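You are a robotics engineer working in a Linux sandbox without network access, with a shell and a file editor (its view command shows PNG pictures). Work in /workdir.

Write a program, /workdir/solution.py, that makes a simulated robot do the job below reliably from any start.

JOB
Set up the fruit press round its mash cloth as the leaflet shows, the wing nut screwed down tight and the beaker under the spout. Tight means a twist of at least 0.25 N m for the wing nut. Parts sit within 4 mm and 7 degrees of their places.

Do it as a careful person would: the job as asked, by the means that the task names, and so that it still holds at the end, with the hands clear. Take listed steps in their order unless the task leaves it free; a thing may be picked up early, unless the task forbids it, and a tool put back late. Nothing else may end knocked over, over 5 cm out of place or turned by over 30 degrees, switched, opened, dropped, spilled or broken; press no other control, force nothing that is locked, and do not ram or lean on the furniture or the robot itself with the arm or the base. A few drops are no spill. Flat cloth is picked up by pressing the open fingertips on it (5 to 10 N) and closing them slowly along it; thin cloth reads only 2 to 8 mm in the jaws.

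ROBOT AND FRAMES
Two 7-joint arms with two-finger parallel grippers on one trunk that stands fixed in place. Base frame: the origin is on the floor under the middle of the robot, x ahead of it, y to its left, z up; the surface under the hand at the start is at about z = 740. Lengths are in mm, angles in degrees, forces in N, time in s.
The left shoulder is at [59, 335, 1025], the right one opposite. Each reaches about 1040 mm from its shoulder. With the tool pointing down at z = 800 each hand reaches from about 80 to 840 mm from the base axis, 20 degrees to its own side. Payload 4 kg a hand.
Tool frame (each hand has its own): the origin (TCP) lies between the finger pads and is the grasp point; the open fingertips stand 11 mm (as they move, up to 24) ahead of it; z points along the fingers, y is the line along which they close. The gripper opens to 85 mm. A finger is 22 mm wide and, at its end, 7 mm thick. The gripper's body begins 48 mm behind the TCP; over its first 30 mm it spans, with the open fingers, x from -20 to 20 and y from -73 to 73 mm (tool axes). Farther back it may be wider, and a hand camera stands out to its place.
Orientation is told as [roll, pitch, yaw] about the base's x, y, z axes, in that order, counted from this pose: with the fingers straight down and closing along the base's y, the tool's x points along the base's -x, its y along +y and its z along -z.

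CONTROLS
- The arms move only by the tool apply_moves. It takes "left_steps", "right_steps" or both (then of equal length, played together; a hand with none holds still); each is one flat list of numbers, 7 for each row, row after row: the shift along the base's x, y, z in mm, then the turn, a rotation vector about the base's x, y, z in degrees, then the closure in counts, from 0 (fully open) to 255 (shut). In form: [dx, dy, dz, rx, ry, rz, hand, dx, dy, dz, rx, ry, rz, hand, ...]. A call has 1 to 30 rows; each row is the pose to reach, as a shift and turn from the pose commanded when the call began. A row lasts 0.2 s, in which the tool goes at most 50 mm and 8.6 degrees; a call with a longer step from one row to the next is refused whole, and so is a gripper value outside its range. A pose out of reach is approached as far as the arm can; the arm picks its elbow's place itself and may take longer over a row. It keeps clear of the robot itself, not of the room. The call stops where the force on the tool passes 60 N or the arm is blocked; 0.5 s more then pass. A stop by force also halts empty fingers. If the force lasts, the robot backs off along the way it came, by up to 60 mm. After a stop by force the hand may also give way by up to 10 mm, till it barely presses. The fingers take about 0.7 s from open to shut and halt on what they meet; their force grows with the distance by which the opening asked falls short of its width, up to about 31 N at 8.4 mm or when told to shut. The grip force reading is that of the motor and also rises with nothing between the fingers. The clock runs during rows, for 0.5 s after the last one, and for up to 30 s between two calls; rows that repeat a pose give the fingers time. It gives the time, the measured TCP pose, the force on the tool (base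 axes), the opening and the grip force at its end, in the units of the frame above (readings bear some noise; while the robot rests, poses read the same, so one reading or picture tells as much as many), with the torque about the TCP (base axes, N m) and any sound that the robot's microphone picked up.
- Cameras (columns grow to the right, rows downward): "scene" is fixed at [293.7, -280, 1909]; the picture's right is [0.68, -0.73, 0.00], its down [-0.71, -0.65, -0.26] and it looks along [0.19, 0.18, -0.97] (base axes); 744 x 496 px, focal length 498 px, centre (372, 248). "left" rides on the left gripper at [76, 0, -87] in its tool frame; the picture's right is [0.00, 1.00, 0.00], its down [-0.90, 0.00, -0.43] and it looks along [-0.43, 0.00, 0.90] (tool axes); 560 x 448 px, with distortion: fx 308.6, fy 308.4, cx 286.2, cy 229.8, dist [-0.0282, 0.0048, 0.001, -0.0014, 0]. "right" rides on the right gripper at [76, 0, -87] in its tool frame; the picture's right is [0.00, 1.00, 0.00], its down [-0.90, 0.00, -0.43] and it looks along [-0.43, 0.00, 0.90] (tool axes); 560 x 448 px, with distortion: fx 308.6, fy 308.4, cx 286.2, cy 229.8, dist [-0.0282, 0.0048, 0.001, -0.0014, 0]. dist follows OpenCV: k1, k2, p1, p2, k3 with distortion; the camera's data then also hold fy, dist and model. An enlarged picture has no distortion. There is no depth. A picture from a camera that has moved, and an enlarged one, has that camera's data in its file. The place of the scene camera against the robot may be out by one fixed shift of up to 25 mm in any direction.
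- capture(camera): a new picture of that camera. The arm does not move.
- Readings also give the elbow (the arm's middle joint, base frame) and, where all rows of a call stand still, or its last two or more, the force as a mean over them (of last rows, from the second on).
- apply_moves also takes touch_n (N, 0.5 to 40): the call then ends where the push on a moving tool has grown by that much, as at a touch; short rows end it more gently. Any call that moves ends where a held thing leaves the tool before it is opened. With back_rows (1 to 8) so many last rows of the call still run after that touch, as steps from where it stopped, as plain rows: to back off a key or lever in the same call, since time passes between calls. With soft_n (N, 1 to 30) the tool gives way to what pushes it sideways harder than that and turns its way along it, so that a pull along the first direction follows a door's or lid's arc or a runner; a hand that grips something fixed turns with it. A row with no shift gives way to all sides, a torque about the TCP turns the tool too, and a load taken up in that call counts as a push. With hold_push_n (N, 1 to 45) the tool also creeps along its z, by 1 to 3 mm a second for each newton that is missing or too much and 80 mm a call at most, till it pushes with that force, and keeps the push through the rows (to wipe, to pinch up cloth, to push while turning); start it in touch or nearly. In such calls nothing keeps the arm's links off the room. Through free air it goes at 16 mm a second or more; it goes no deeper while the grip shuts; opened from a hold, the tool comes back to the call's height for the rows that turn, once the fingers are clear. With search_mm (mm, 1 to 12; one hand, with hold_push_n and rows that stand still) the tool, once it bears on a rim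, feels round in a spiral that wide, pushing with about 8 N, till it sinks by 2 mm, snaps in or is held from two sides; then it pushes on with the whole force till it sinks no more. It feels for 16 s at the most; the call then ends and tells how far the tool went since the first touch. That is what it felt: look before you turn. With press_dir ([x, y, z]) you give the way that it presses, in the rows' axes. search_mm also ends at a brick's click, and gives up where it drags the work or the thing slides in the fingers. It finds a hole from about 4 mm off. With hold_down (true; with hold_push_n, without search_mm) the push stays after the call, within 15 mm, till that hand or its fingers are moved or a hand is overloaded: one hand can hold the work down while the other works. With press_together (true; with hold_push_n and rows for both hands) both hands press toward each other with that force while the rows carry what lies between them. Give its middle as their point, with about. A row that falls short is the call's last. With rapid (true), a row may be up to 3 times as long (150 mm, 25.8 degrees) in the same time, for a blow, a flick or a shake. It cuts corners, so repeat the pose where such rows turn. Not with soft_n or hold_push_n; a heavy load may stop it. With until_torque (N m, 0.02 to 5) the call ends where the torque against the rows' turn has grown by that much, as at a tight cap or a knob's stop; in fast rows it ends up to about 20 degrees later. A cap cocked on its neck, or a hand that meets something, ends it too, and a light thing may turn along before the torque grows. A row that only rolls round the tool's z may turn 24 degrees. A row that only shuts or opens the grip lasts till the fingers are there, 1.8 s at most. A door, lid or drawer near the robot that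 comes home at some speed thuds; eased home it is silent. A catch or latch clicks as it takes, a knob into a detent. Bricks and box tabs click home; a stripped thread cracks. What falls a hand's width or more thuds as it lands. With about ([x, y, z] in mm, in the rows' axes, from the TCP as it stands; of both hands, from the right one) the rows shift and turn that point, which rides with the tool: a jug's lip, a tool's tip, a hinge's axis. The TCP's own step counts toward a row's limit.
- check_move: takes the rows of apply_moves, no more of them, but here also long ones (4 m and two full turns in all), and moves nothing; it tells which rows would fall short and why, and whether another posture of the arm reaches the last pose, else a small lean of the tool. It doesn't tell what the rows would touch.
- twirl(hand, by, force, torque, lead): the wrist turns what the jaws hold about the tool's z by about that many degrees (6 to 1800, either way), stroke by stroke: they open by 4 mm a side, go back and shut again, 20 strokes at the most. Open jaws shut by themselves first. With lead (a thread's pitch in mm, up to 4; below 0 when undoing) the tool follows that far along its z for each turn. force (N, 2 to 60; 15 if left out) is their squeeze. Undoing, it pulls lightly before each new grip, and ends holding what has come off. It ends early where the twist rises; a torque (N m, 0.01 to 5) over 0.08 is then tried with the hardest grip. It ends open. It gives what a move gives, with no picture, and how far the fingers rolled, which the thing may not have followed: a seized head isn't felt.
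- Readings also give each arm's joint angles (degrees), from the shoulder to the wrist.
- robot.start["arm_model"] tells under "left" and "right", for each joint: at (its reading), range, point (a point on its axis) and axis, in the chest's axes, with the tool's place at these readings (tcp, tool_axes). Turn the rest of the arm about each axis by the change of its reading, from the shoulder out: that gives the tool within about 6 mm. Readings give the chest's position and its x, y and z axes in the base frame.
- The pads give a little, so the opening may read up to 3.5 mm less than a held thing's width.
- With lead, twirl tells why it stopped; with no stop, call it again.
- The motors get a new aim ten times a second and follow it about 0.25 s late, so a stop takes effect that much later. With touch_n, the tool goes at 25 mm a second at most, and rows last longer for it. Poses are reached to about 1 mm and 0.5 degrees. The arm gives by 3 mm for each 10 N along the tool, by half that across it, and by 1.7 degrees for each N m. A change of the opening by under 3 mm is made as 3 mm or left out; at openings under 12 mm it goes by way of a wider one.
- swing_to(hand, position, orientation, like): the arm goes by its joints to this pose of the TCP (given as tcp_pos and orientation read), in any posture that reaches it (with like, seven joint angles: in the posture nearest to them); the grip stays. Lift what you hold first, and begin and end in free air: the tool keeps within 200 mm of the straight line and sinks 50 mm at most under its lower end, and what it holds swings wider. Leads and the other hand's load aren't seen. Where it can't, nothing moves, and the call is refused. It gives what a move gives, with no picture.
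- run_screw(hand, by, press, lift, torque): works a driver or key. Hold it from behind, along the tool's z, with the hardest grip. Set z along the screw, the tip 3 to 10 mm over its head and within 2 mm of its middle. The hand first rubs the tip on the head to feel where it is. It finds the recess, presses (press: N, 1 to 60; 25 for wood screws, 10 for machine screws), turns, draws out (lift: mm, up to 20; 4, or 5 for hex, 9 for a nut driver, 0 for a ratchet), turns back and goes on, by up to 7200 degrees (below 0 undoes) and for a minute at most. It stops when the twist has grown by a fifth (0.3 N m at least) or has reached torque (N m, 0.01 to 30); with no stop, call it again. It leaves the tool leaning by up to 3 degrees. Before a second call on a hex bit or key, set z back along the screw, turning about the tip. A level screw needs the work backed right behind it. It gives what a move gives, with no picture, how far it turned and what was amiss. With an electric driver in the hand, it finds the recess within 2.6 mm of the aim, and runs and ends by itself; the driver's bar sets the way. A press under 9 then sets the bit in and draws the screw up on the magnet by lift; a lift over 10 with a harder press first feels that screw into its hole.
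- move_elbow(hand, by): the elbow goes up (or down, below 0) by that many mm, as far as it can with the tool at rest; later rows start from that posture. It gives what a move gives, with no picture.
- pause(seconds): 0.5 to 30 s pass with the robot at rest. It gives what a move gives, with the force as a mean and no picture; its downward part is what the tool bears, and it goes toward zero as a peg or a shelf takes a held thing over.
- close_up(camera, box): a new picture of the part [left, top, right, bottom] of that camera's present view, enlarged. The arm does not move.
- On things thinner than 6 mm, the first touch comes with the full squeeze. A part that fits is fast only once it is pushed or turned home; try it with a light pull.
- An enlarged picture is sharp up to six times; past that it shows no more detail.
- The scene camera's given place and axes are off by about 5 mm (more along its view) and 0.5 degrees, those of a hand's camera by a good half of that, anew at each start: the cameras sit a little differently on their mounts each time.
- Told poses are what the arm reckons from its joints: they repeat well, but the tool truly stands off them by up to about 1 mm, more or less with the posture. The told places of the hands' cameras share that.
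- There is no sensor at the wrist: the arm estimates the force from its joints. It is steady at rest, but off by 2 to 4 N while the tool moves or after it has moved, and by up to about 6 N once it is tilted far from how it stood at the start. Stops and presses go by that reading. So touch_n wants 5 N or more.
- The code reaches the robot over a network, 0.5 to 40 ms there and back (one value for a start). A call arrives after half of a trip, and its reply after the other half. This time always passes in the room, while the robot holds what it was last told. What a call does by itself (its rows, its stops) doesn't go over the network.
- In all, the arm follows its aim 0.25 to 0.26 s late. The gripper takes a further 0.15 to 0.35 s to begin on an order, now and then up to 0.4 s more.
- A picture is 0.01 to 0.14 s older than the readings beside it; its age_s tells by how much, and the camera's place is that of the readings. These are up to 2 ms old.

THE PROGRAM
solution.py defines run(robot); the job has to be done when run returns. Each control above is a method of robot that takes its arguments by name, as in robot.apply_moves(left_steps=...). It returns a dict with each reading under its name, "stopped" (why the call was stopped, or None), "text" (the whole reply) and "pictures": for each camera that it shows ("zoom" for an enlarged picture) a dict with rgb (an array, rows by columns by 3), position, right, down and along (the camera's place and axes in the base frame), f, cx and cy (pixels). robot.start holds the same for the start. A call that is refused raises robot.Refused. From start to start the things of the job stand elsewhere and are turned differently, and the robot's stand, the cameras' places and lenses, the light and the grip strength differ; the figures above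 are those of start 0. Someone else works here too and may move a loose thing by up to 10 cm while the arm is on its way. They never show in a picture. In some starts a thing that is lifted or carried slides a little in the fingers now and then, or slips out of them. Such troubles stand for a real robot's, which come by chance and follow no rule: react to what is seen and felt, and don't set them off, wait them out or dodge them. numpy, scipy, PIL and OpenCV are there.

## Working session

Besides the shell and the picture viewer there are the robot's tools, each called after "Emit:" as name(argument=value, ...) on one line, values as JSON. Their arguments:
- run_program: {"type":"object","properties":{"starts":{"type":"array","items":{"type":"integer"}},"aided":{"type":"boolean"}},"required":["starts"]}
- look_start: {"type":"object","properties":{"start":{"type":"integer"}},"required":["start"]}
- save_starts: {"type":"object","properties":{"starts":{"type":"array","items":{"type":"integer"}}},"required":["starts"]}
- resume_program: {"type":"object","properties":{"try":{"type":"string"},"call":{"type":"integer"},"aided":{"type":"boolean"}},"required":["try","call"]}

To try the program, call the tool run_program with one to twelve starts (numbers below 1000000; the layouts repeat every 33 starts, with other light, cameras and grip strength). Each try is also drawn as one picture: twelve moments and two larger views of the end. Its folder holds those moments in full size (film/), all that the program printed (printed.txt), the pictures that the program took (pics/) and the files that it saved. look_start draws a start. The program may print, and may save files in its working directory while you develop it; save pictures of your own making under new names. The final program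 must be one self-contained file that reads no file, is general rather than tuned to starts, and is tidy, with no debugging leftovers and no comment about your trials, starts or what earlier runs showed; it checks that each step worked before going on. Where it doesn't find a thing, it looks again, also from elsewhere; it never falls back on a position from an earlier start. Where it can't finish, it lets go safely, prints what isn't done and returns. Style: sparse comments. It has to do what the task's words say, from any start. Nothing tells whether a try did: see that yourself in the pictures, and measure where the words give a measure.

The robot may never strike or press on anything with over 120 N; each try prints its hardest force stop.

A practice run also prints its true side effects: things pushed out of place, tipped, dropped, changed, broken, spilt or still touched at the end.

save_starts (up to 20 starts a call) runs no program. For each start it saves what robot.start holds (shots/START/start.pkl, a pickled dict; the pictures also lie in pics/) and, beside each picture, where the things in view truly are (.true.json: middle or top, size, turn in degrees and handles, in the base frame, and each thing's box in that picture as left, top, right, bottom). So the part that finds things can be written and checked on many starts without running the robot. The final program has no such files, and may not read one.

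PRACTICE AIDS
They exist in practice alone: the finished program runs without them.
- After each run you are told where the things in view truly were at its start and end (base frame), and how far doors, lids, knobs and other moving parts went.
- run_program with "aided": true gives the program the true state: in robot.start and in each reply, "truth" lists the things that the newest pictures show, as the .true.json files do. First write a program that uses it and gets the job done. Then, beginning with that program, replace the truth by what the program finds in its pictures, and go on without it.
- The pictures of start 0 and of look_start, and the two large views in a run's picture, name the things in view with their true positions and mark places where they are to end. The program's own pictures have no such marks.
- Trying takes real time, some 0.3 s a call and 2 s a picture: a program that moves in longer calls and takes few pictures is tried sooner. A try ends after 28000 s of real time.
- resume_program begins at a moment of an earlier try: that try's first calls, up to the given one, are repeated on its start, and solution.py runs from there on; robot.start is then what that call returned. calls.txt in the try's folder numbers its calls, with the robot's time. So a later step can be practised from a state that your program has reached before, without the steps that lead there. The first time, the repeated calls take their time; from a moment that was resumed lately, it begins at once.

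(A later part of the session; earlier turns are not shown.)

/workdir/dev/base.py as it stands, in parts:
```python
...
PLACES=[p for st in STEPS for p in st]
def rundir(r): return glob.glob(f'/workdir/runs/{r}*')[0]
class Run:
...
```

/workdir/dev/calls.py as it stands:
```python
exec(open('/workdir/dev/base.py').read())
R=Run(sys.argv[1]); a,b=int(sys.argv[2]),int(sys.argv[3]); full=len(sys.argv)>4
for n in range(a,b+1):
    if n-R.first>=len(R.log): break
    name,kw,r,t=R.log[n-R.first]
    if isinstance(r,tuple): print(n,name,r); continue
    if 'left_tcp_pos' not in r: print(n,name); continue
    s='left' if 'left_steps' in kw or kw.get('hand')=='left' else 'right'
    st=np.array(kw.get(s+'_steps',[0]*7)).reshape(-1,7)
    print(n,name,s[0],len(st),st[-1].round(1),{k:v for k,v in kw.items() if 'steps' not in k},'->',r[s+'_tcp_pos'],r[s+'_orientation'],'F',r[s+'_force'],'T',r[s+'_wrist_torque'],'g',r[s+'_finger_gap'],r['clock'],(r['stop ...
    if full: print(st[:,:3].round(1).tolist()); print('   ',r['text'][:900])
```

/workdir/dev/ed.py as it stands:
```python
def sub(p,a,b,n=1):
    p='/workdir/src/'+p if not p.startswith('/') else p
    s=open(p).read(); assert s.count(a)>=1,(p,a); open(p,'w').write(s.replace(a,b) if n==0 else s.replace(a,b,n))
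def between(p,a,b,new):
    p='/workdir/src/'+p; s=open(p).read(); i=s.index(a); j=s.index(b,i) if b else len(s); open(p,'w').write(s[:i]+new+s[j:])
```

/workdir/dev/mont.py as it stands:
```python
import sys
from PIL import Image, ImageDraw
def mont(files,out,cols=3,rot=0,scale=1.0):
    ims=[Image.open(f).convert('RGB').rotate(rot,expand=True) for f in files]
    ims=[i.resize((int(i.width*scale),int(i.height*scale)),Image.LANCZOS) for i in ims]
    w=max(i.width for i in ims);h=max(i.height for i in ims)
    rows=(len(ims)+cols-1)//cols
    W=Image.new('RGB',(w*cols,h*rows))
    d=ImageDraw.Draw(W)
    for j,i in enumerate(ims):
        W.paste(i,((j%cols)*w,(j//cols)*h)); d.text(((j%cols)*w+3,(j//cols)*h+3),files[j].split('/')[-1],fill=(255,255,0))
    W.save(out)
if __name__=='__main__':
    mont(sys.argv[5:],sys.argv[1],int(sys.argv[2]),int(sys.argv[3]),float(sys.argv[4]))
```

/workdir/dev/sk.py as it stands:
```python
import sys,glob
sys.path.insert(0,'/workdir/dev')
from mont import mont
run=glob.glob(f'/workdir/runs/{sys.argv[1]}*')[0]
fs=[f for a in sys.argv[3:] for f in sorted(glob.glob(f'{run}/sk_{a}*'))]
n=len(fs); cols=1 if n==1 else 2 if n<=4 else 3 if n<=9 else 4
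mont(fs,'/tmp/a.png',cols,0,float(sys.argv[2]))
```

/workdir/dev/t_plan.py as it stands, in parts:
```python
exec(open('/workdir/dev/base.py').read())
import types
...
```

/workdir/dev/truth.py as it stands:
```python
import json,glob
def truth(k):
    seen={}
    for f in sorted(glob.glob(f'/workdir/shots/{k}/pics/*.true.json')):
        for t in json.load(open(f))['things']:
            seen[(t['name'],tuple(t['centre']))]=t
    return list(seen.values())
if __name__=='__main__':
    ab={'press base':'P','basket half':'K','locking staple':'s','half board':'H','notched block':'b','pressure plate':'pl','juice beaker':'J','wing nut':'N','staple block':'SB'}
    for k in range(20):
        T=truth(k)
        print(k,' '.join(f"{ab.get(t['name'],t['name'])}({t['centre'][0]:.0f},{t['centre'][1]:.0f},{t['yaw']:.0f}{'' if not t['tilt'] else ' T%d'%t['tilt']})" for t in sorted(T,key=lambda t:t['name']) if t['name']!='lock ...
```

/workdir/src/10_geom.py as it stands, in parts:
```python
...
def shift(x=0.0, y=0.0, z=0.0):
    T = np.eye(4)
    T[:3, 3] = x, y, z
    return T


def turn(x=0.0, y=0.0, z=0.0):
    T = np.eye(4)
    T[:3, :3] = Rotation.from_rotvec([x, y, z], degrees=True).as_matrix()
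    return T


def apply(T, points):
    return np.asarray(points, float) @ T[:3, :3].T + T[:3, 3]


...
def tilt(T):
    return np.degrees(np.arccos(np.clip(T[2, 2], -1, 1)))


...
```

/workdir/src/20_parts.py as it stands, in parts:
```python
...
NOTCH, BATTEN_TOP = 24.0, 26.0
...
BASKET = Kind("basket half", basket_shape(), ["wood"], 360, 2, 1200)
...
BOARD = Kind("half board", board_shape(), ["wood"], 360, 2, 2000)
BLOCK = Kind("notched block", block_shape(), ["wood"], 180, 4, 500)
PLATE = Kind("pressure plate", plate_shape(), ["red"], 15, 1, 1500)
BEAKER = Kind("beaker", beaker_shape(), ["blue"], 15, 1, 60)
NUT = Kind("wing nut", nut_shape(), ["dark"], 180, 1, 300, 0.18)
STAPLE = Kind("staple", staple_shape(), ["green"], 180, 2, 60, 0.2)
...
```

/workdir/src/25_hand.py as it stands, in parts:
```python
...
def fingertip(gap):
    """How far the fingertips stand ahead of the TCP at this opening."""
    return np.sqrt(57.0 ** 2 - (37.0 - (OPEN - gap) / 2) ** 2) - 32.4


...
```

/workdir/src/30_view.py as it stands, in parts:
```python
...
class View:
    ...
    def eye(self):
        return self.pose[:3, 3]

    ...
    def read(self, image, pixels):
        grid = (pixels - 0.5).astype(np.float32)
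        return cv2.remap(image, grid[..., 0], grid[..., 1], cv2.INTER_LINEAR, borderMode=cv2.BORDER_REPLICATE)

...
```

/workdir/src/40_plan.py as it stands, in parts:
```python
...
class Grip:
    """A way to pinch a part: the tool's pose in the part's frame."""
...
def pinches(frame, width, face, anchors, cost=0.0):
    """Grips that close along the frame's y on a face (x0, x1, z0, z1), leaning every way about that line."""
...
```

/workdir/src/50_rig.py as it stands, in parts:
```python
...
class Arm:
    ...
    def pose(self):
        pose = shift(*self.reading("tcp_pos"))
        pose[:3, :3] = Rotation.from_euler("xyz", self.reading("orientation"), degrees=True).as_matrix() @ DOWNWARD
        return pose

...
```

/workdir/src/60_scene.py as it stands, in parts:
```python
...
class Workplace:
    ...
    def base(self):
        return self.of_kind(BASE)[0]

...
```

```bash
cd /workdir && cat runs/021_start16/notes.txt | cut -c1-220
```

```text
[277] turn back: nut z 251.5 aim 251.4 off [-0.25  0.12] yaw -97 F [ 0.7  0.6 -1. ] T [0.0, 0.2, 0.03] gap 26.4 j7 51.7 t 525.7  []
[278] down: nut z 234.5 aim 234.0 off [-0.45  0.78] yaw -97 F [ 0.7  1.7 -1.7] T [0.09, 0.32, 0.11] gap 26.4 j7 51.1 t 527.6  []
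[279] down: nut z 233.5 aim 230.5 off [-0.39  1.14] yaw -97 F [-0.6  0.8  1.8] T [0.27, 0.42, 0.11] gap 26.4 j7 51.0 t 528.7  []
[280] up: nut z 233.5 aim 236.0 off [-0.39  1.14] yaw -97 F [-0.6  1.3 -4.4] T [0.32, 0.24, 0.09] gap 26.4 j7 51.1 t 529.8  []
[281] down: nut z 233.5 aim 230.5 off [-0.39  1.14] yaw -97 F [-1.3  1.1  1.6] T [0.25, 0.41, 0.12] gap 26.4 j7 50.3 t 531.0  []
[282] turn: nut z 233.1 aim 230.4 off [-0.36  0.86] yaw -122 F [-0.3  1.7  4.2] T [-0.04, 0.23, 0.18] gap 26.4 j7 25.5 t 532.4  []
[283] up: nut z 233.2 aim 236.0 off [-0.3   0.88] yaw -122 F [ 0.4  1.7 -5.8] T [-0.03, 0.11, 0.13] gap 26.4 j7 25.6 t 533.5  []
[284] down: nut z 233.1 aim 230.5 off [-0.3   0.88] yaw -122 F [0.1 0.5 3.2] T [-0.07, 0.24, 0.14] gap 26.4 j7 25.6 t 534.6  []
[285] turn: nut z 233.0 aim 230.4 off [-0.14  0.53] yaw -147 F [-1.  -0.7  3.6] T [0.19, 0.14, 0.16] gap 26.4 j7 1.0 t 535.9  []
[286] up: nut z 233.0 aim 236.0 off [-0.18  0.5 ] yaw -147 F [-0.3  0.2 -6. ] T [0.21, 0.01, 0.1] gap 26.4 j7 1.0 t 537.1  []
[287] down: nut z 233.0 aim 230.5 off [-0.14  0.53] yaw -147 F [-1.1 -0.6  2.9] T [0.2, 0.13, 0.11] gap 26.4 j7 1.0 t 538.2  []
[288] turn: nut z 233.2 aim 230.4 off [-0.36  0.45] yaw -172 F [-1.1  0.6  2.9] T [-0.07, 0.11, 0.12] gap 26.4 j7 -23.1 t 539.5  []
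[289] up: nut z 233.2 aim 236.0 off [-0.36  0.45] yaw -172 F [ 0.   1.3 -6.1] T [-0.02, -0.03, 0.12] gap 26.4 j7 -23.1 t 540.6  []
[290] down: nut z 233.2 aim 230.5 off [-0.36  0.45] yaw -172 F [-1.2  0.4  2.8] T [-0.06, 0.06, 0.12] gap 26.4 j7 -23.8 t 541.7  []
[291] turn: nut z 233.1 aim 230.4 off [-0.62  0.06] yaw 163 F [0.  0.6 2. ] T [0.0, 0.08, 0.18] gap 26.4 j7 -48.0 t 543.1  []
[292] up: nut z 233.2 aim 236.0 off [-0.63  0.02] yaw 163 F [ 0.4  1.1 -7. ] T [0.03, -0.03, 0.16] gap 26.4 j7 -48.0 t 544.3  []
[293] down: nut z 233.1 aim 230.5 off [-0.63  0.02] yaw 163 F [-0.5  0.5  1.7] T [-0.02, 0.1, 0.17] gap 26.4 j7 -48.0 t 545.4  []
[294] turn: nut z 232.9 aim 230.4 off [-0.78  0.26] yaw 138 F [0.7 0.1 1.8] T [-0.01, 0.32, 0.15] gap 26.4 j7 -70.7 t 546.7  []
[295] up: nut z 232.9 aim 236.0 off [-0.78  0.26] yaw 138 F [ 1.4  0.9 -9.1] T [0.06, 0.17, 0.11] gap 26.4 j7 -70.7 t 547.8  []
[296] down: nut z 232.9 aim 230.5 off [-0.78  0.26] yaw 138 F [0.7 0.6 1.3] T [0.0, 0.33, 0.11] gap 26.4 j7 -70.7 t 549.0  []
[297] turn: nut z 232.9 aim 230.4 off [-1.2   0.14] yaw 113 F [-1.8 -2.   2.2] T [0.25, 0.16, 0.17] gap 26.4 j7 -93.4 t 550.3  []
[298] up: nut z 232.9 aim 236.0 off [-1.2   0.14] yaw 113 F [-1.8 -1.9 -5.3] T [0.33, -0.05, 0.16] gap 26.4 j7 -93.3 t 551.4  []
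```

```bash
cd /workdir && cat > /tmp/st.py <<'EOF'
exec(open('/workdir/dev/base.py').read())
import collections
for r in ('020_start0','020_start1','020_start11','020_start16'):
    R=Run(r); seen=collections.Counter()
    for n,(name,kw,rep,t) in enumerate(R.log):
        if isinstance(rep,tuple): print(r,n,name,rep); continue
        s=rep.get('stopped'); heard=re.findall(r'heard.*',rep.get('text',''))
        if s or heard:
            key=re.sub(r'[\d.]+','#',str(s))+str(heard); seen[key]+=1
            if seen[key]<=2: print(r,n,name,{k:v for k,v in kw.items() if 'steps' not in k},s,heard)
    print(dict(seen).values())
EOF
python /tmp/st.py | cut -c1-330; ls runs/020_start1 | head -3; ls -d runs/020_start1*
```

```text
020_start0 91 apply_moves {'touch_n': 9} stopped in row 14 (right hand): the force on the tool changed by as much as was asked; the commanded pose now lies on the row's line, as far along as the tool got []
020_start0 284 apply_moves {} stopped in row 9 (right hand): the held thing left the tool; the commanded pose is now the measured one ['heard: thud']
020_start0 343 apply_moves {'touch_n': 8} stopped in row 3 (right hand): the force on the tool changed by as much as was asked; the commanded pose now lies on the row's line, as far along as the tool got []
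020_start0 445 apply_moves {'until_torque': 0.3} stopped in row 11 (right hand): the torque grew by the amount asked; the commanded pose is now the measured one []
020_start0 496 apply_moves {'until_torque': 0.3} stopped in row 11 (right hand): the torque grew by the amount asked; the commanded pose is now the measured one []
020_start0 499 apply_moves {} stopped in row 4 (right hand): the held thing left the tool; the commanded pose is now the measured one []
020_start0 516 apply_moves {} stopped in row 2 (right hand): the held thing left the tool; the commanded pose is now the measured one []
dict_values([3, 1, 6, 3])
020_start1 182 apply_moves {'touch_n': 9} stopped in row 8 (left hand): the force on the tool changed by as much as was asked; the commanded pose now lies on the row's line, as far along as the tool got []
020_start1 185 apply_moves {'touch_n': 9} stopped in row 7 (left hand): the force on the tool changed by as much as was asked; the commanded pose now lies on the row's line, as far along as the tool got []
dict_values([38])
020_start11 182 apply_moves {'touch_n': 9} stopped in row 8 (left hand): the force on the tool changed by as much as was asked; the commanded pose now lies on the row's line, as far along as the tool got []
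020_start11 185 apply_moves {'touch_n': 9} stopped in row 7 (left hand): the force on the tool changed by as much as was asked; the commanded pose now lies on the row's line, as far along as the tool got []
dict_values([38])
020_start16 400 apply_moves {'touch_n': 8} stopped in row 3 (right hand): the force on the tool changed by as much as was asked; the commanded pose now lies on the row's line, as far along as the tool got []
020_start16 792 apply_moves {'touch_n': 8} stopped in row 3 (right hand): the force on the tool changed by as much as was asked; the commanded pose now lies on the row's line, as far along as the tool got []
dict_values([3])
calls.txt
film
film.png
runs/020_start1
runs/020_start11
runs/020_start16
```

```bash
cd /workdir && sed -i "s#def rundir(r): return glob.glob(f'/workdir/runs/{r}\*')\[0\]#def rundir(r): return sorted(glob.glob(f'/workdir/runs/{r}*'))[0]#" dev/base.py && sed -i "s#run=glob.glob(f'/workdir/runs/{sys.argv\[1\]}\*')\[0\]#run=sorted(glob.glob(f'/workdir/runs/{sys.argv[1]}*'))[0]#" dev/sk.py && grep -E "===|SETBACK|gripped|VERIFY|gone" runs/020_start1/notes.txt | cut -c1-170 | head -50; python dev/calls.py 020_start0 340 344 | cut -c1-250;  python dev/calls.py 020_start0 494 500 | cut -c1-250
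```

```text
[32] === basket half left cost 0.8 width 7 lean 24 clock 57.2
[38]   gripped None gap 8.0 of 7 force [ 0.2 -1.1  1.3] off [-0.2  -0.02  0.44  0.13  0.06 -0.05]
[51] VERIFY basket half 0.9 mm 0.2 deg e0.69/0.61
[51] === basket half left cost 3.0 width 7 lean 40 clock 117.2
[57]   gripped None gap 9.9 of 7 force [-1.1  1.2  1.5] off [-0.03  0.38 -0.1   0.17  0.17  0.35]
[60] SETBACK, trying again: the basket half cannot be put there as it is held
[60] SETBACK, trying again: the basket half cannot be put there as it is held
[60] SETBACK the basket half cannot be put there as it is held
[76] VERIFY basket half 0.8 mm 0.3 deg e0.64/0.63
[80] === detour basket half left cost 0.1 width 7 lean 8 clock 162.6
[85]   gripped None gap 7.0 of 7 force [ 0.8 -0.6  1.2] off [-0.55 -0.58  0.18  0.08  0.02  0.3 ]
[95] === basket half right cost 2.8 width 7 lean 32 clock 187.8
[101]   gripped None gap 9.3 of 7 force [1.7 1.  2.1] off [-0.26 -0.14  0.33 -0.14 -0.03  0.09]
[104] SETBACK, trying again: the basket half cannot be put there as it is held
[104] SETBACK, trying again: the basket half cannot be put there as it is held
[104] SETBACK the basket half cannot be put there as it is held
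[121] VERIFY basket half 0.8 mm 0.3 deg e0.64/0.63
[127] === basket half right cost 2.2 width 7 lean 40 clock 249.8
[132]   gripped None gap 10.2 of 7 force [-2.1  2.6  1.4] off [ 0.03 -0.37  0.18 -0.21 -0.06 -0.17]
[135] SETBACK, trying again: the basket half cannot be put there as it is held
[135] SETBACK, trying again: the basket half cannot be put there as it is held
[135] SETBACK the basket half cannot be put there as it is held
[156] SETBACK the basket half does not go into its place
[178] SETBACK the basket half does not go into its place
[199] SETBACK the basket half does not go into its place
[220] SETBACK the basket half does not go into its place
[241] SETBACK the basket half does not go into its place
[262] SETBACK the basket half does not go into its place
[283] SETBACK the basket half does not go into its place
[305] SETBACK the basket half does not go into its place
[326] SETBACK the basket half does not go into its place
[347] SETBACK the basket half does not go into its place
[369] SETBACK the basket half does not go into its place
340 apply_moves r 9 [  0.    0.  -35.5   0.    0.    0.  111. ] {'touch_n': 8} -> [650.6, -43.6, 989.1] [9.4, -3.4, -44.2] F [-0.2, 0.3, -1.8] T [-0.1, -0.25, -0.02] g 48.5 599.2 
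341 apply_moves r 11 [   0.     0.     0.    33.6   16.3 -211.7  111. ] {'until_torque': 0.3} -> [649.8, -42.3, 989.7] [-9.8, -2.7, 101.2] F [1.0, 1.2, 1.0] T [-0.06, 0.01, -0.07] g 48.5 603.1 
342 apply_moves r 17 [  0.    0.   35.5 -33.6 -16.3 211.7 111. ] {} -> [649.9, -42.7, 1027.0] [9.4, -3.8, -43.9] F [-0.7, 0.7, 2.9] T [-0.16, -0.1, -0.14] g 48.5 608.1 
343 apply_moves r 9 [  0.    0.  -35.5   0.    0.    0.  111. ] {'touch_n': 8} -> [650.4, -43.7, 1027.3] [9.4, -3.8, -44.2] F [1.6, -0.5, 0.1] T [0.05, -0.13, -0.04] g 48.0 609.2 stopped in row 3 (right hand):
344 apply_moves r 2 [  0.    0.   -2.7   0.    0.    0.  111. ] {} -> [650.2, -43.3, 1027.2] [9.4, -3.9, -44.2] F [0.3, -1.0, 3.5] T [-0.14, -0.02, -0.08] g 48.5 610.1 
494 apply_moves r 17 [  0.    0.   35.5 -33.6 -16.3 211.7 111. ] {} -> [651.1, -44.3, 1024.1] [9.6, -3.5, -44.1] F [-0.1, -0.3, -1.1] T [-0.05, -0.12, -0.06] g 48.0 1092.0 
495 apply_moves r 9 [  0.    0.  -35.5   0.    0.    0.  111. ] {'touch_n': 8} -> [650.5, -43.6, 989.2] [9.5, -3.3, -44.3] F [0.3, 1.2, -1.4] T [-0.23, -0.04, -0.19] g 48.0 1094.3 
496 apply_moves r 11 [   0.     0.     0.    33.6   16.3 -211.7  111. ] {'until_torque': 0.3} -> [650.0, -43.1, 988.7] [-10.0, 0.2, 117.5] F [0.6, 1.5, -0.6] T [-0.27, -0.11, 0.04] g 48.0 1099.4 stopped in row 11 (right hand)
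497 apply_moves r 3 [  0.    0.    0.   -2.3  -1.1  14.8 111. ] {} -> [650.0, -42.7, 988.9] [-9.7, 2.7, 132.6] F [0.2, 0.2, -1.3] T [-0.09, -0.25, -0.08] g 48.0 1100.6 
498 apply_moves r 26 [  0.    0.    0.    9.4   4.6 -59.1 111. ] {'until_torque': 0.6} -> [649.8, -42.3, 988.9] [-9.5, -2.5, 100.3] F [-0.7, -0.4, 0.5] T [0.15, 0.22, 0.33] g 46.8 1106.0 stopped in row 17 (right hand)
499 apply_moves r 7 [  0.    0.   35.5  -3.9  -1.9  24.6 111. ] {} -> [650.8, -43.0, 988.9] [-10.0, 1.3, 123.8] F [0.7, -0.2, -1.5] T [0.02, -0.1, -0.07] g 48.5 1107.0 stopped in row 4 (right hand):
500 pause r 1 [0 0 0 0 0 0 0] {'seconds': 1.0} -> [650.7, -43.1, 988.8] [-10.0, 1.3, 123.8] F [1.0, -0.3, -1.6] T [0.11, -0.13, -0.07] g 48.5 1108.5 
```

```bash
cd /workdir && awk -F'[][]' '$2>=72 && $2<=135' runs/020_start0/notes.txt | grep -vE " go |assembly|MARK|elbow" | cut -c1-150 | head -50; grep -h " hold " runs/020_start0/notes.txt runs/020_start16/notes.txt | python -c "
import sys,re,numpy as np
A=np.array([[float(x) for x in re.search(r'hold \[(.*?)\]',l)[1].split()] for l in sys.stdin]); print(len(A),np.percentile(np.abs(A),[50,90,100],axis=0).round(2))"
```

```text
[73] confirm staple [ 0.37 -0.03 -0.1   0.    0.    0.16] e0.65 c0.49
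[76]   gripped None gap 30.0 of 30 force [-0.2  0.8  0.7] off [-0.11 -0.51 -0.1   0.06  0.06 -0.14]
[80]   hold [-0.35 -0.03 -0.14  0.14  0.52 -0.02] e0.62/0.40 gap 30.0 f [-0.6 -0.1  0.2]
[83]   hold [ 1.33 -0.06  1.01  0.1  -1.38  0.02] e0.70/0.47 gap 30.0 f [-0.8 -0.2  0. ]
[83]   lugs [ -9.55 -77.26 162.    10.11 -75.78 162.  ]
[86]   hold [ 1.19 -0.01  0.98  0.11 -0.82  0.1 ] e0.69/0.60 gap 30.0 f [-0.8  0.7 -1.1]
[86]   lugs [ -9.51 -77.01 162.    10.12 -75.68 162.  ]
[86]   line up [-0.04 -0.22  0.14 -0.12  0.64 -0.17] lag [ 0.19 -0.05  0.07  0.2  -0.07  0.22]
[87]   lowered:  left 2.9 force [-1.6 -0.7  5.6] lag [ 0.43  0.68  3.88  0.11 -0.43 -0.14]
[90]   hold [ 1.11 -0.03  0.97 -0.02 -0.5   0.07] e0.68/0.63 gap 30.0 f [ 0.2  0.4 -1.7]
[90]   lugs [ -9.52 -76.79 162.    10.34 -76.04 162.  ]
[90]   line up [-0.45 -0.07 -0.41  0.09  0.41 -0.94] lag [-0.2   0.35  0.12 -0.07 -0.24 -0.12]
[91]   lowered: stopped in row 14  left 3.2 force [-0.5  1.2  0.7] lag [ 0.14 -0.12 -0.   -0.1   0.06  0.34]
[94]   hold [ 1.21 -0.15  0.98  0.12 -0.94  0.06] e0.69/0.64 gap 30.0 f [-0.2  0.1 -0.7]
[94]   lugs [ -9.5  -76.81 162.    10.32 -76.13 162.  ]
[94]   line up [-0.59 -0.01  0.19 -0.07 -0.45 -0.25] lag [ 0.25 -0.28 -0.27 -0.07  0.04  0.24]
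[95]   lowered:  left 3.2 force [-2.1 -0.6  5.1] lag [ 0.7   0.07  4.17  0.03 -0.31  0.48]
[98]   hold [ 1.22 -0.09  0.96  0.02 -0.98  0.06] e0.69/0.64 gap 30.0 f [-0.5  0.1 -1. ]
[98]   lugs [ -9.54 -76.86 162.    10.54 -76.29 162.  ]
[98]   line up [-0.09 -0.14 -0.04  0.09  0.   -0.38] lag [ 0.4   0.06 -0.09 -0.05 -0.15  0.33]
[99]   lowered:  left 3.3 force [-2.2 -0.5  4.9] lag [ 0.7  -0.22  4.25 -0.04 -0.25  0.22]
[102]   hold [ 1.19 -0.07  0.97  0.06 -0.95  0.03] e0.68/0.63 gap 30.0 f [-0.5  0.5 -0.6]
[102]   lugs [ -9.57 -76.82 162.    10.49 -76.25 162.  ]
[102]   line up [-0.16 -0.01  0.02  0.01  0.1  -0.09] lag [ 0.41  0.15  0.24 -0.1  -0.11  0.14]
[103]   lowered:  left 3.0 force [-1.2 -1.   6.4] lag [ 0.14  0.27  4.01 -0.11 -0.31  0.24]
[109]   hold [ 1.32 -0.09  0.97  0.08 -1.46  0.02] e0.70/0.39 gap 30.0 f [ 0.3 -0.5 -1.2]
[112]   hold [ 1.24 -0.08  1.    0.15 -1.06 -0.04] e0.62/0.35 gap 30.0 f [-0.7  0.5 -0.4]
[115]   hold [ 1.39 -0.04  0.96  0.19 -1.5  -0.04] e0.65/0.57 gap 30.0 f [-1.1  0.6 -0.4]
[115]   line up [ 0.06 -0.34 -0.13 -0.08 -0.33  0.03] lag [ 0.28  0.21  0.26 -0.03 -0.15  0.09]
[116]   lowered:  left 2.4 force [-1.7  0.   6.1] lag [0.49 0.11 3.41 0.02 0.08 0.06]
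[117]   let go: gap 42.0 force [-0.2  0.8  0.2] way [ 0.  0. 58.]
[124] VERIFY basket half 1.4 mm 0.2 deg e0.74/0.73
[124] VERIFY basket half 0.8 mm 0.7 deg e0.70/0.69
[128] === staple right cost 0.8 width 30 lean 8 clock 229.2
[131] confirm staple [-0.23  0.09 -0.08 -0.   -0.   -0.22] e0.58 c0.47
[134]   gripped None gap 30.0 of 30 force [-0.6  0.4  1.4] off [-0.4  -0.04  0.14  0.06 -0.02  0.23]
89 [[0.29 0.19 0.16 0.11 0.34 0.11]
 [1.21 0.71 0.98 0.35 0.97 0.64]
 [1.81 1.24 3.99 1.26 3.83 1.29]]
```

```bash
cd /workdir && cat > /tmp/e.py <<'EOF'
exec(open('/workdir/dev/ed.py').read())
# grips that stay on one stave
between('40_plan.py','def pinches(','# ---------------------------------------------------------------- clearance','''def pinches(frame, width, face, anchors, cost=0.0, widest=None):
    """Grips that close along the frame's y on a face (x0, x1, z0, z1), leaning every way about that line.

    With widest, the pads cover no more than that of the face's top edge, evenly about its middle.
    """
    x0, x1, z0, z1 = face
    spots = np.stack(np.meshgrid(np.linspace(x0, x1, 25), [0.0], np.linspace(z0, z1, 11)), -1).reshape(-1, 3)
    pad = np.mgrid[-11:11.1:0.5, 0:1, -37:0.1:0.5].reshape(3, -1).T
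    area = (x1 - x0) * (z1 - z0)
    for (x, z), lean, bite in itertools.product(anchors, range(-176, 180, 8), (-1, 2, 5, 8)):
        tip = shift(x, 0, z) @ turn(y=lean) @ turn(y=180) @ shift(z=bite)
        if widest:
            covered = apply(tip, pad)
            covered = covered[covered[:, 2] < z1, 0]
            if not len(covered) or np.ptp(covered) > widest or abs(lean) > 70:
                continue
            tip = shift(-(covered.min() + covered.max()) / 2) @ tip
        local = apply(inverse(tip), spots)
        held = ((np.abs(local[:, 0]) < 11) & (local[:, 2] < 0) & (local[:, 2] > -37)).mean() * area / min(area, 280)
        for flip in (0, 180) if held > 0.35 else ():
            yield Grip(frame @ tip @ turn(z=flip) @ shift(z=-fingertip(width)), width,
                       cost + 3 * max(1 - held, 0) ** 2 + abs(x) / 90)


@functools.lru_cache(maxsize=None)
def grips_of(kind):
    across, along = turn(z=90), (0, 12, -12, 22, -22, 29, -29)
    families = {
        BASKET: [(turn(z=25.2 * k) @ shift(59.9) @ across, 7, (-10, 10, 70, 92), [(0, 83), (0, 91)], 0.25 * k * k, 29)
                 for k in range(-2, 3)],
        BOARD: [(shift(NOTCH) @ across, 14, (-40, 40, 12, 25), [(x, 19) for x in along])],
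        BLOCK: [(np.eye(4), 14, (-40, 40, 1.5, 18.5), [(x, 11) for x in along]),
                (across, 80, (-7, 7, 0, 20), [(0, 10)], 2.5)],
        PLATE: [(np.eye(4), 30, (-1, 1, 9, 20), [(0, 13)])],
        NUT: [(turn(z=yaw), 27.2, (-1, 1, 2, 18), [(0, 9)], abs(yaw) / 35) for yaw in (0, 25, -25)],
        STAPLE: [(across, 30, (-3, 3, 3, 16), [(0, 9)]), (np.eye(4), 6, (-15, 15, 4, 16), [(0, 10)], 0.3)],
        BEAKER: [(np.eye(4), 50, (-1, 1, 26, 49), [(0, 33), (6, 33), (-6, 33)]),
                 (shift(y=22.4), 7, (-8, 8, 36, 52), [(0, 42)], 2.0)]}
    return [grip for family in families[kind] for grip in pinches(*family)]


''')
EOF
python /tmp/e.py; cat > /tmp/g.py <<'EOF'
exec(open('/workdir/dev/base.py').read())
t=time.time(); G=grips_of(BASKET); print(len(G),time.time()-t)
for g in G:
    lean=180-tilt(g.pose)
    if abs(g.pose[1,1])<0.01 and g.pose[0,1]>0 and g.pose[1,2]>=0:
        tip=apply(g.pose,(0,0,fingertip(7))); print(round(lean),tip.round(1),round(g.cost,2))
EOF
python /tmp/g.py; (python dev/t_plan.py 0 1 2 3 4 5 6 7 8 9 & python dev/t_plan.py 10 11 12 13 14 15 16 17 18 19; wait) | sort -n | cut -c1-250
```

```text
660 0.10690855979919434
32 [59.9  4.2 83.8] 0.32
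32 [59.9  5.  81.3] 0.08
24 [59.9  2.7 83.9] 0.4
24 [59.9  3.4 81.2] 0.11
24 [59.9  4.  78.4] 0.0
16 [59.9  1.6 84. ] 0.48
16 [59.9  2.  81.1] 0.11
16 [59.9  2.4 78.2] 0.0
16 [59.9  2.8 75.3] 0.0
8 [59.9  0.7 84. ] 0.45
8 [59.9  0.9 81. ] 0.13
8 [59.9  1.1 78. ] 0.0
8 [59.9  1.3 75.1] 0.0
0 [59.9  0.  84. ] 0.55
0 [59.9  0.  81. ] 0.24
0 [59.9  0.  78. ] 0.0
0 [59.9  0.  75. ] 0.0
64 [59.9 12.9 91.4] 0.85
56 [59.9 10.  91.6] 1.16
56 [59.9 10.7 89.9] 0.81
56 [59.9 11.4 88.2] 0.51
48 [59.9  8.4 89.7] 1.04
48 [59.9  8.7 87.7] 0.58
40 [59.9  6.9 89.5] 1.23
40 [59.9  6.3 87.2] 0.71
40 [59.9  5.9 84.9] 0.35
32 [59.9  4.1 86.8] 0.81
32 [59.9  4.2 84.2] 0.36
24 [59.9  2.1 86.4] 0.85
24 [59.9  2.7 83.7] 0.38
16 [59.9  1.2 86.2] 0.88
16 [59.9  1.7 83.3] 0.36
8 [59.9  0.5 86. ] 0.83
8 [59.9  0.7 83.1] 0.36
0 [59.9  0.  86. ] 0.98
0 [59.9  0.  83. ] 0.24
0 bas:R0.5/24 bas:L0.7/24 sta:R0.6/8 sta:R2.2/16 hal:R1.5/8 hal:L1.6/8 low:R0.8/4 low:R1.7/24 upp:L0.8/12 upp:R0.9/4 pre:R0.8/8 win:R0.6/16 bea:R0.7/24 span 10 0.4 14s
1 bas:L0.8/24 bas:L2.8/40 sta:R1.9/16w6 sta:R3.9/32w6 hal:R2.6/32 hal:R3.9/40 low:R1.1/16 low:L1.4/20 upp:R3.0/40 upp:R3.5/24 pre:R1.5/24 win:R1.0/24 bea:L0.7/24 span 24 1.7 17s
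2 bas:L0.5/24 bas:R0.7/24 sta:R0.4/8 sta:R0.5/8 hal:R1.5/8 hal:L1.6/8 low:L0.8/4 low:L0.8/4 upp:R0.8/4 upp:L1.3/24 pre:R0.4/8 win:R0.2/8 bea:R1.7/24 span 0 0.0 14s
3 bas:L0.5/24 bas:L0.6/24 sta:R0.4/8 sta:L1.9/24 hal:R1.5/8 hal:L2.9/8 low:L0.9/12 low:L2.0/32 upp:R0.8/12 upp:L1.0/16 pre:R1.1/16 win:R1.9/16 bea:R0.8/32 span 16 0.7 10s
4 bas:L0.5/24 bas:L1.0/24 sta:R0.7/16 sta:L1.6/24 hal:L1.5/8 hal:L2.7/8 low:L0.8/4 low:L1.4/16 upp:R1.0/16 upp:L1.1/16 pre:R1.3/24 win:R1.5/32 bea:R0.7/24 span 8 0.2 13s
5 bas:L0.6/24 bas:L1.8/24 sta:R0.5/8 sta:R1.7/16 hal:L1.5/8 hal:R1.5/8 low:R0.8/4 low:R1.1/16 upp:R0.8/4 upp:L0.9/8 pre:R0.6/8 win:R0.6/16 bea:R0.7/24 span 10 0.3 12s
6 bas:L0.5/24 bas:L0.8/24 sta:R0.4/8 sta:L1.0/16 hal:L1.5/8 hal:L1.7/8 low:L0.8/4 low:L0.8/4 upp:R0.8/4 upp:L0.9/8 pre:L0.4/8 win:R0.6/16 bea:R0.7/24 span 0 0.0 13s
7 bas:L0.7/24 bas:L0.7/24 sta:R0.7/16 sta:L1.7/24 hal:L1.5/8 hal:R2.7/32 low:L0.8/4 low:L1.9/24 upp:L0.8/4 upp:L0.9/8 pre:L1.3/24 win:L0.9/16 bea:R0.7/24 span 10 0.3 16s
8 bas:L0.5/24 bas:L0.5/24 sta:R0.4/8 sta:L1.0/16 hal:L1.5/8 hal:L3.0/8 low:L0.8/4 low:L1.3/16 upp:R1.0/8 upp:L1.3/28 pre:L1.0/16 win:R0.8/24 bea:R0.7/24 span 8 0.2 10s
9 bas:L0.5/24 bas:L0.9/24 sta:R0.7/16 sta:L2.7/24 sta:R0.8/8 hal:L1.8/8 hal:R1.9/16 low:L1.4/24 low:R3.5/40 upp:L0.9/12 upp:R1.6/16 pre:R1.4/24 win:R0.9/24 bea:R0.7/24 span 18 1.1 19s
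10 bas:L0.5/24 bas:L0.9/24 sta:R0.4/8 sta:R0.5/8 hal:L1.6/8 hal:L2.6/8 low:L0.8/4 low:R0.8/4 upp:R0.8/4 upp:R1.0/12 pre:R0.4/8 win:R0.2/8 bea:R0.7/24 span 0 0.0 14s
11 bas:L0.5/24 bas:R4.1/56 sta:R0.4/8 sta:R0.8/8 hal:L1.5/8 hal:L2.0/8 low:R0.8/4 low:R0.8/4 upp:R0.8/4 upp:R0.8/12 pre:R0.4/8 win:R0.3/8 bea:R3.4/24 span 2 0.0 15s
12 bas:L0.5/24 bas:L0.5/24 sta:R0.4/8 sta:R0.8/16 hal:R1.5/8 hal:R1.5/8 low:R0.8/4 low:L0.9/12 upp:R1.5/4 upp:R1.8/4 pre:R0.4/8 win:R0.2/8 bea:R0.7/24 span 4 0.1 9s
13 bas:L0.5/24 bas:R0.5/24 sta:R0.4/8 sta:R1.9/16 hal:L2.1/16 hal:L2.2/8 low:R0.9/8 low:R1.5/24 upp:R1.6/12 upp:R1.8/4 pre:R0.8/16 win:R1.0/8 bea:R0.7/24 span 12 0.5 12s
14 bas:L0.7/24 bas:L0.7/24 sta:R0.4/8 sta:L1.1/16 hal:L1.5/8 hal:L1.6/8 low:L0.8/4 low:L1.0/16 upp:R0.9/12 upp:L1.4/16 pre:L0.7/8 win:L2.2/32 bea:R0.7/24 span 6 0.1 14s
15 bas:R0.6/24 bas:L0.7/24 sta:R0.6/8 sta:L1.5/24 hal:L1.5/8 hal:R1.8/16 low:L0.8/4 low:R1.8/32 upp:L0.9/8 upp:R0.9/12 pre:R1.4/24 win:R0.8/24 bea:L0.7/24 span 10 0.3 12s
16 bas:L0.7/24 bas:L1.1/32 sta:R0.5/8 sta:R2.0/16 hal:R2.1/8 VIA:L0.7/0 hal:R1.5/8 low:R0.8/4 low:L1.8/32 upp:R0.9/8 upp:R1.0/4 pre:R0.4/8 win:R0.3/8 bea:R0.7/24 span 8 0.2 26s
17 bas:L0.6/24 bas:L0.9/24 sta:R0.4/8 sta:L1.6/24 sta:R0.4/8 hal:L1.5/8 hal:L3.0/8 low:R0.9/12 low:R2.0/32 upp:R1.5/28 upp:L1.7/24 pre:R1.1/16 win:R1.5/24 bea:L0.7/24 span 12 0.5 12s
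18 bas:L0.5/24 bas:L0.5/24 sta:R0.4/8 sta:R1.2/16 hal:L1.5/8 hal:L1.8/16 low:R0.8/4 low:R1.3/16 upp:L0.8/4 upp:R0.8/4 pre:R0.6/8 win:R1.1/8 bea:R0.7/24 span 10 0.3 13s
19 bas:L0.6/24 bas:L0.7/24 sta:R0.4/8 sta:R0.7/16 hal:L1.5/8 hal:L1.5/8 low:L0.8/4 low:L0.8/4 upp:R0.8/4 upp:R2.3/4 pre:L0.4/8 win:R0.5/8 bea:R0.7/24 span 0 0.0 27s
```

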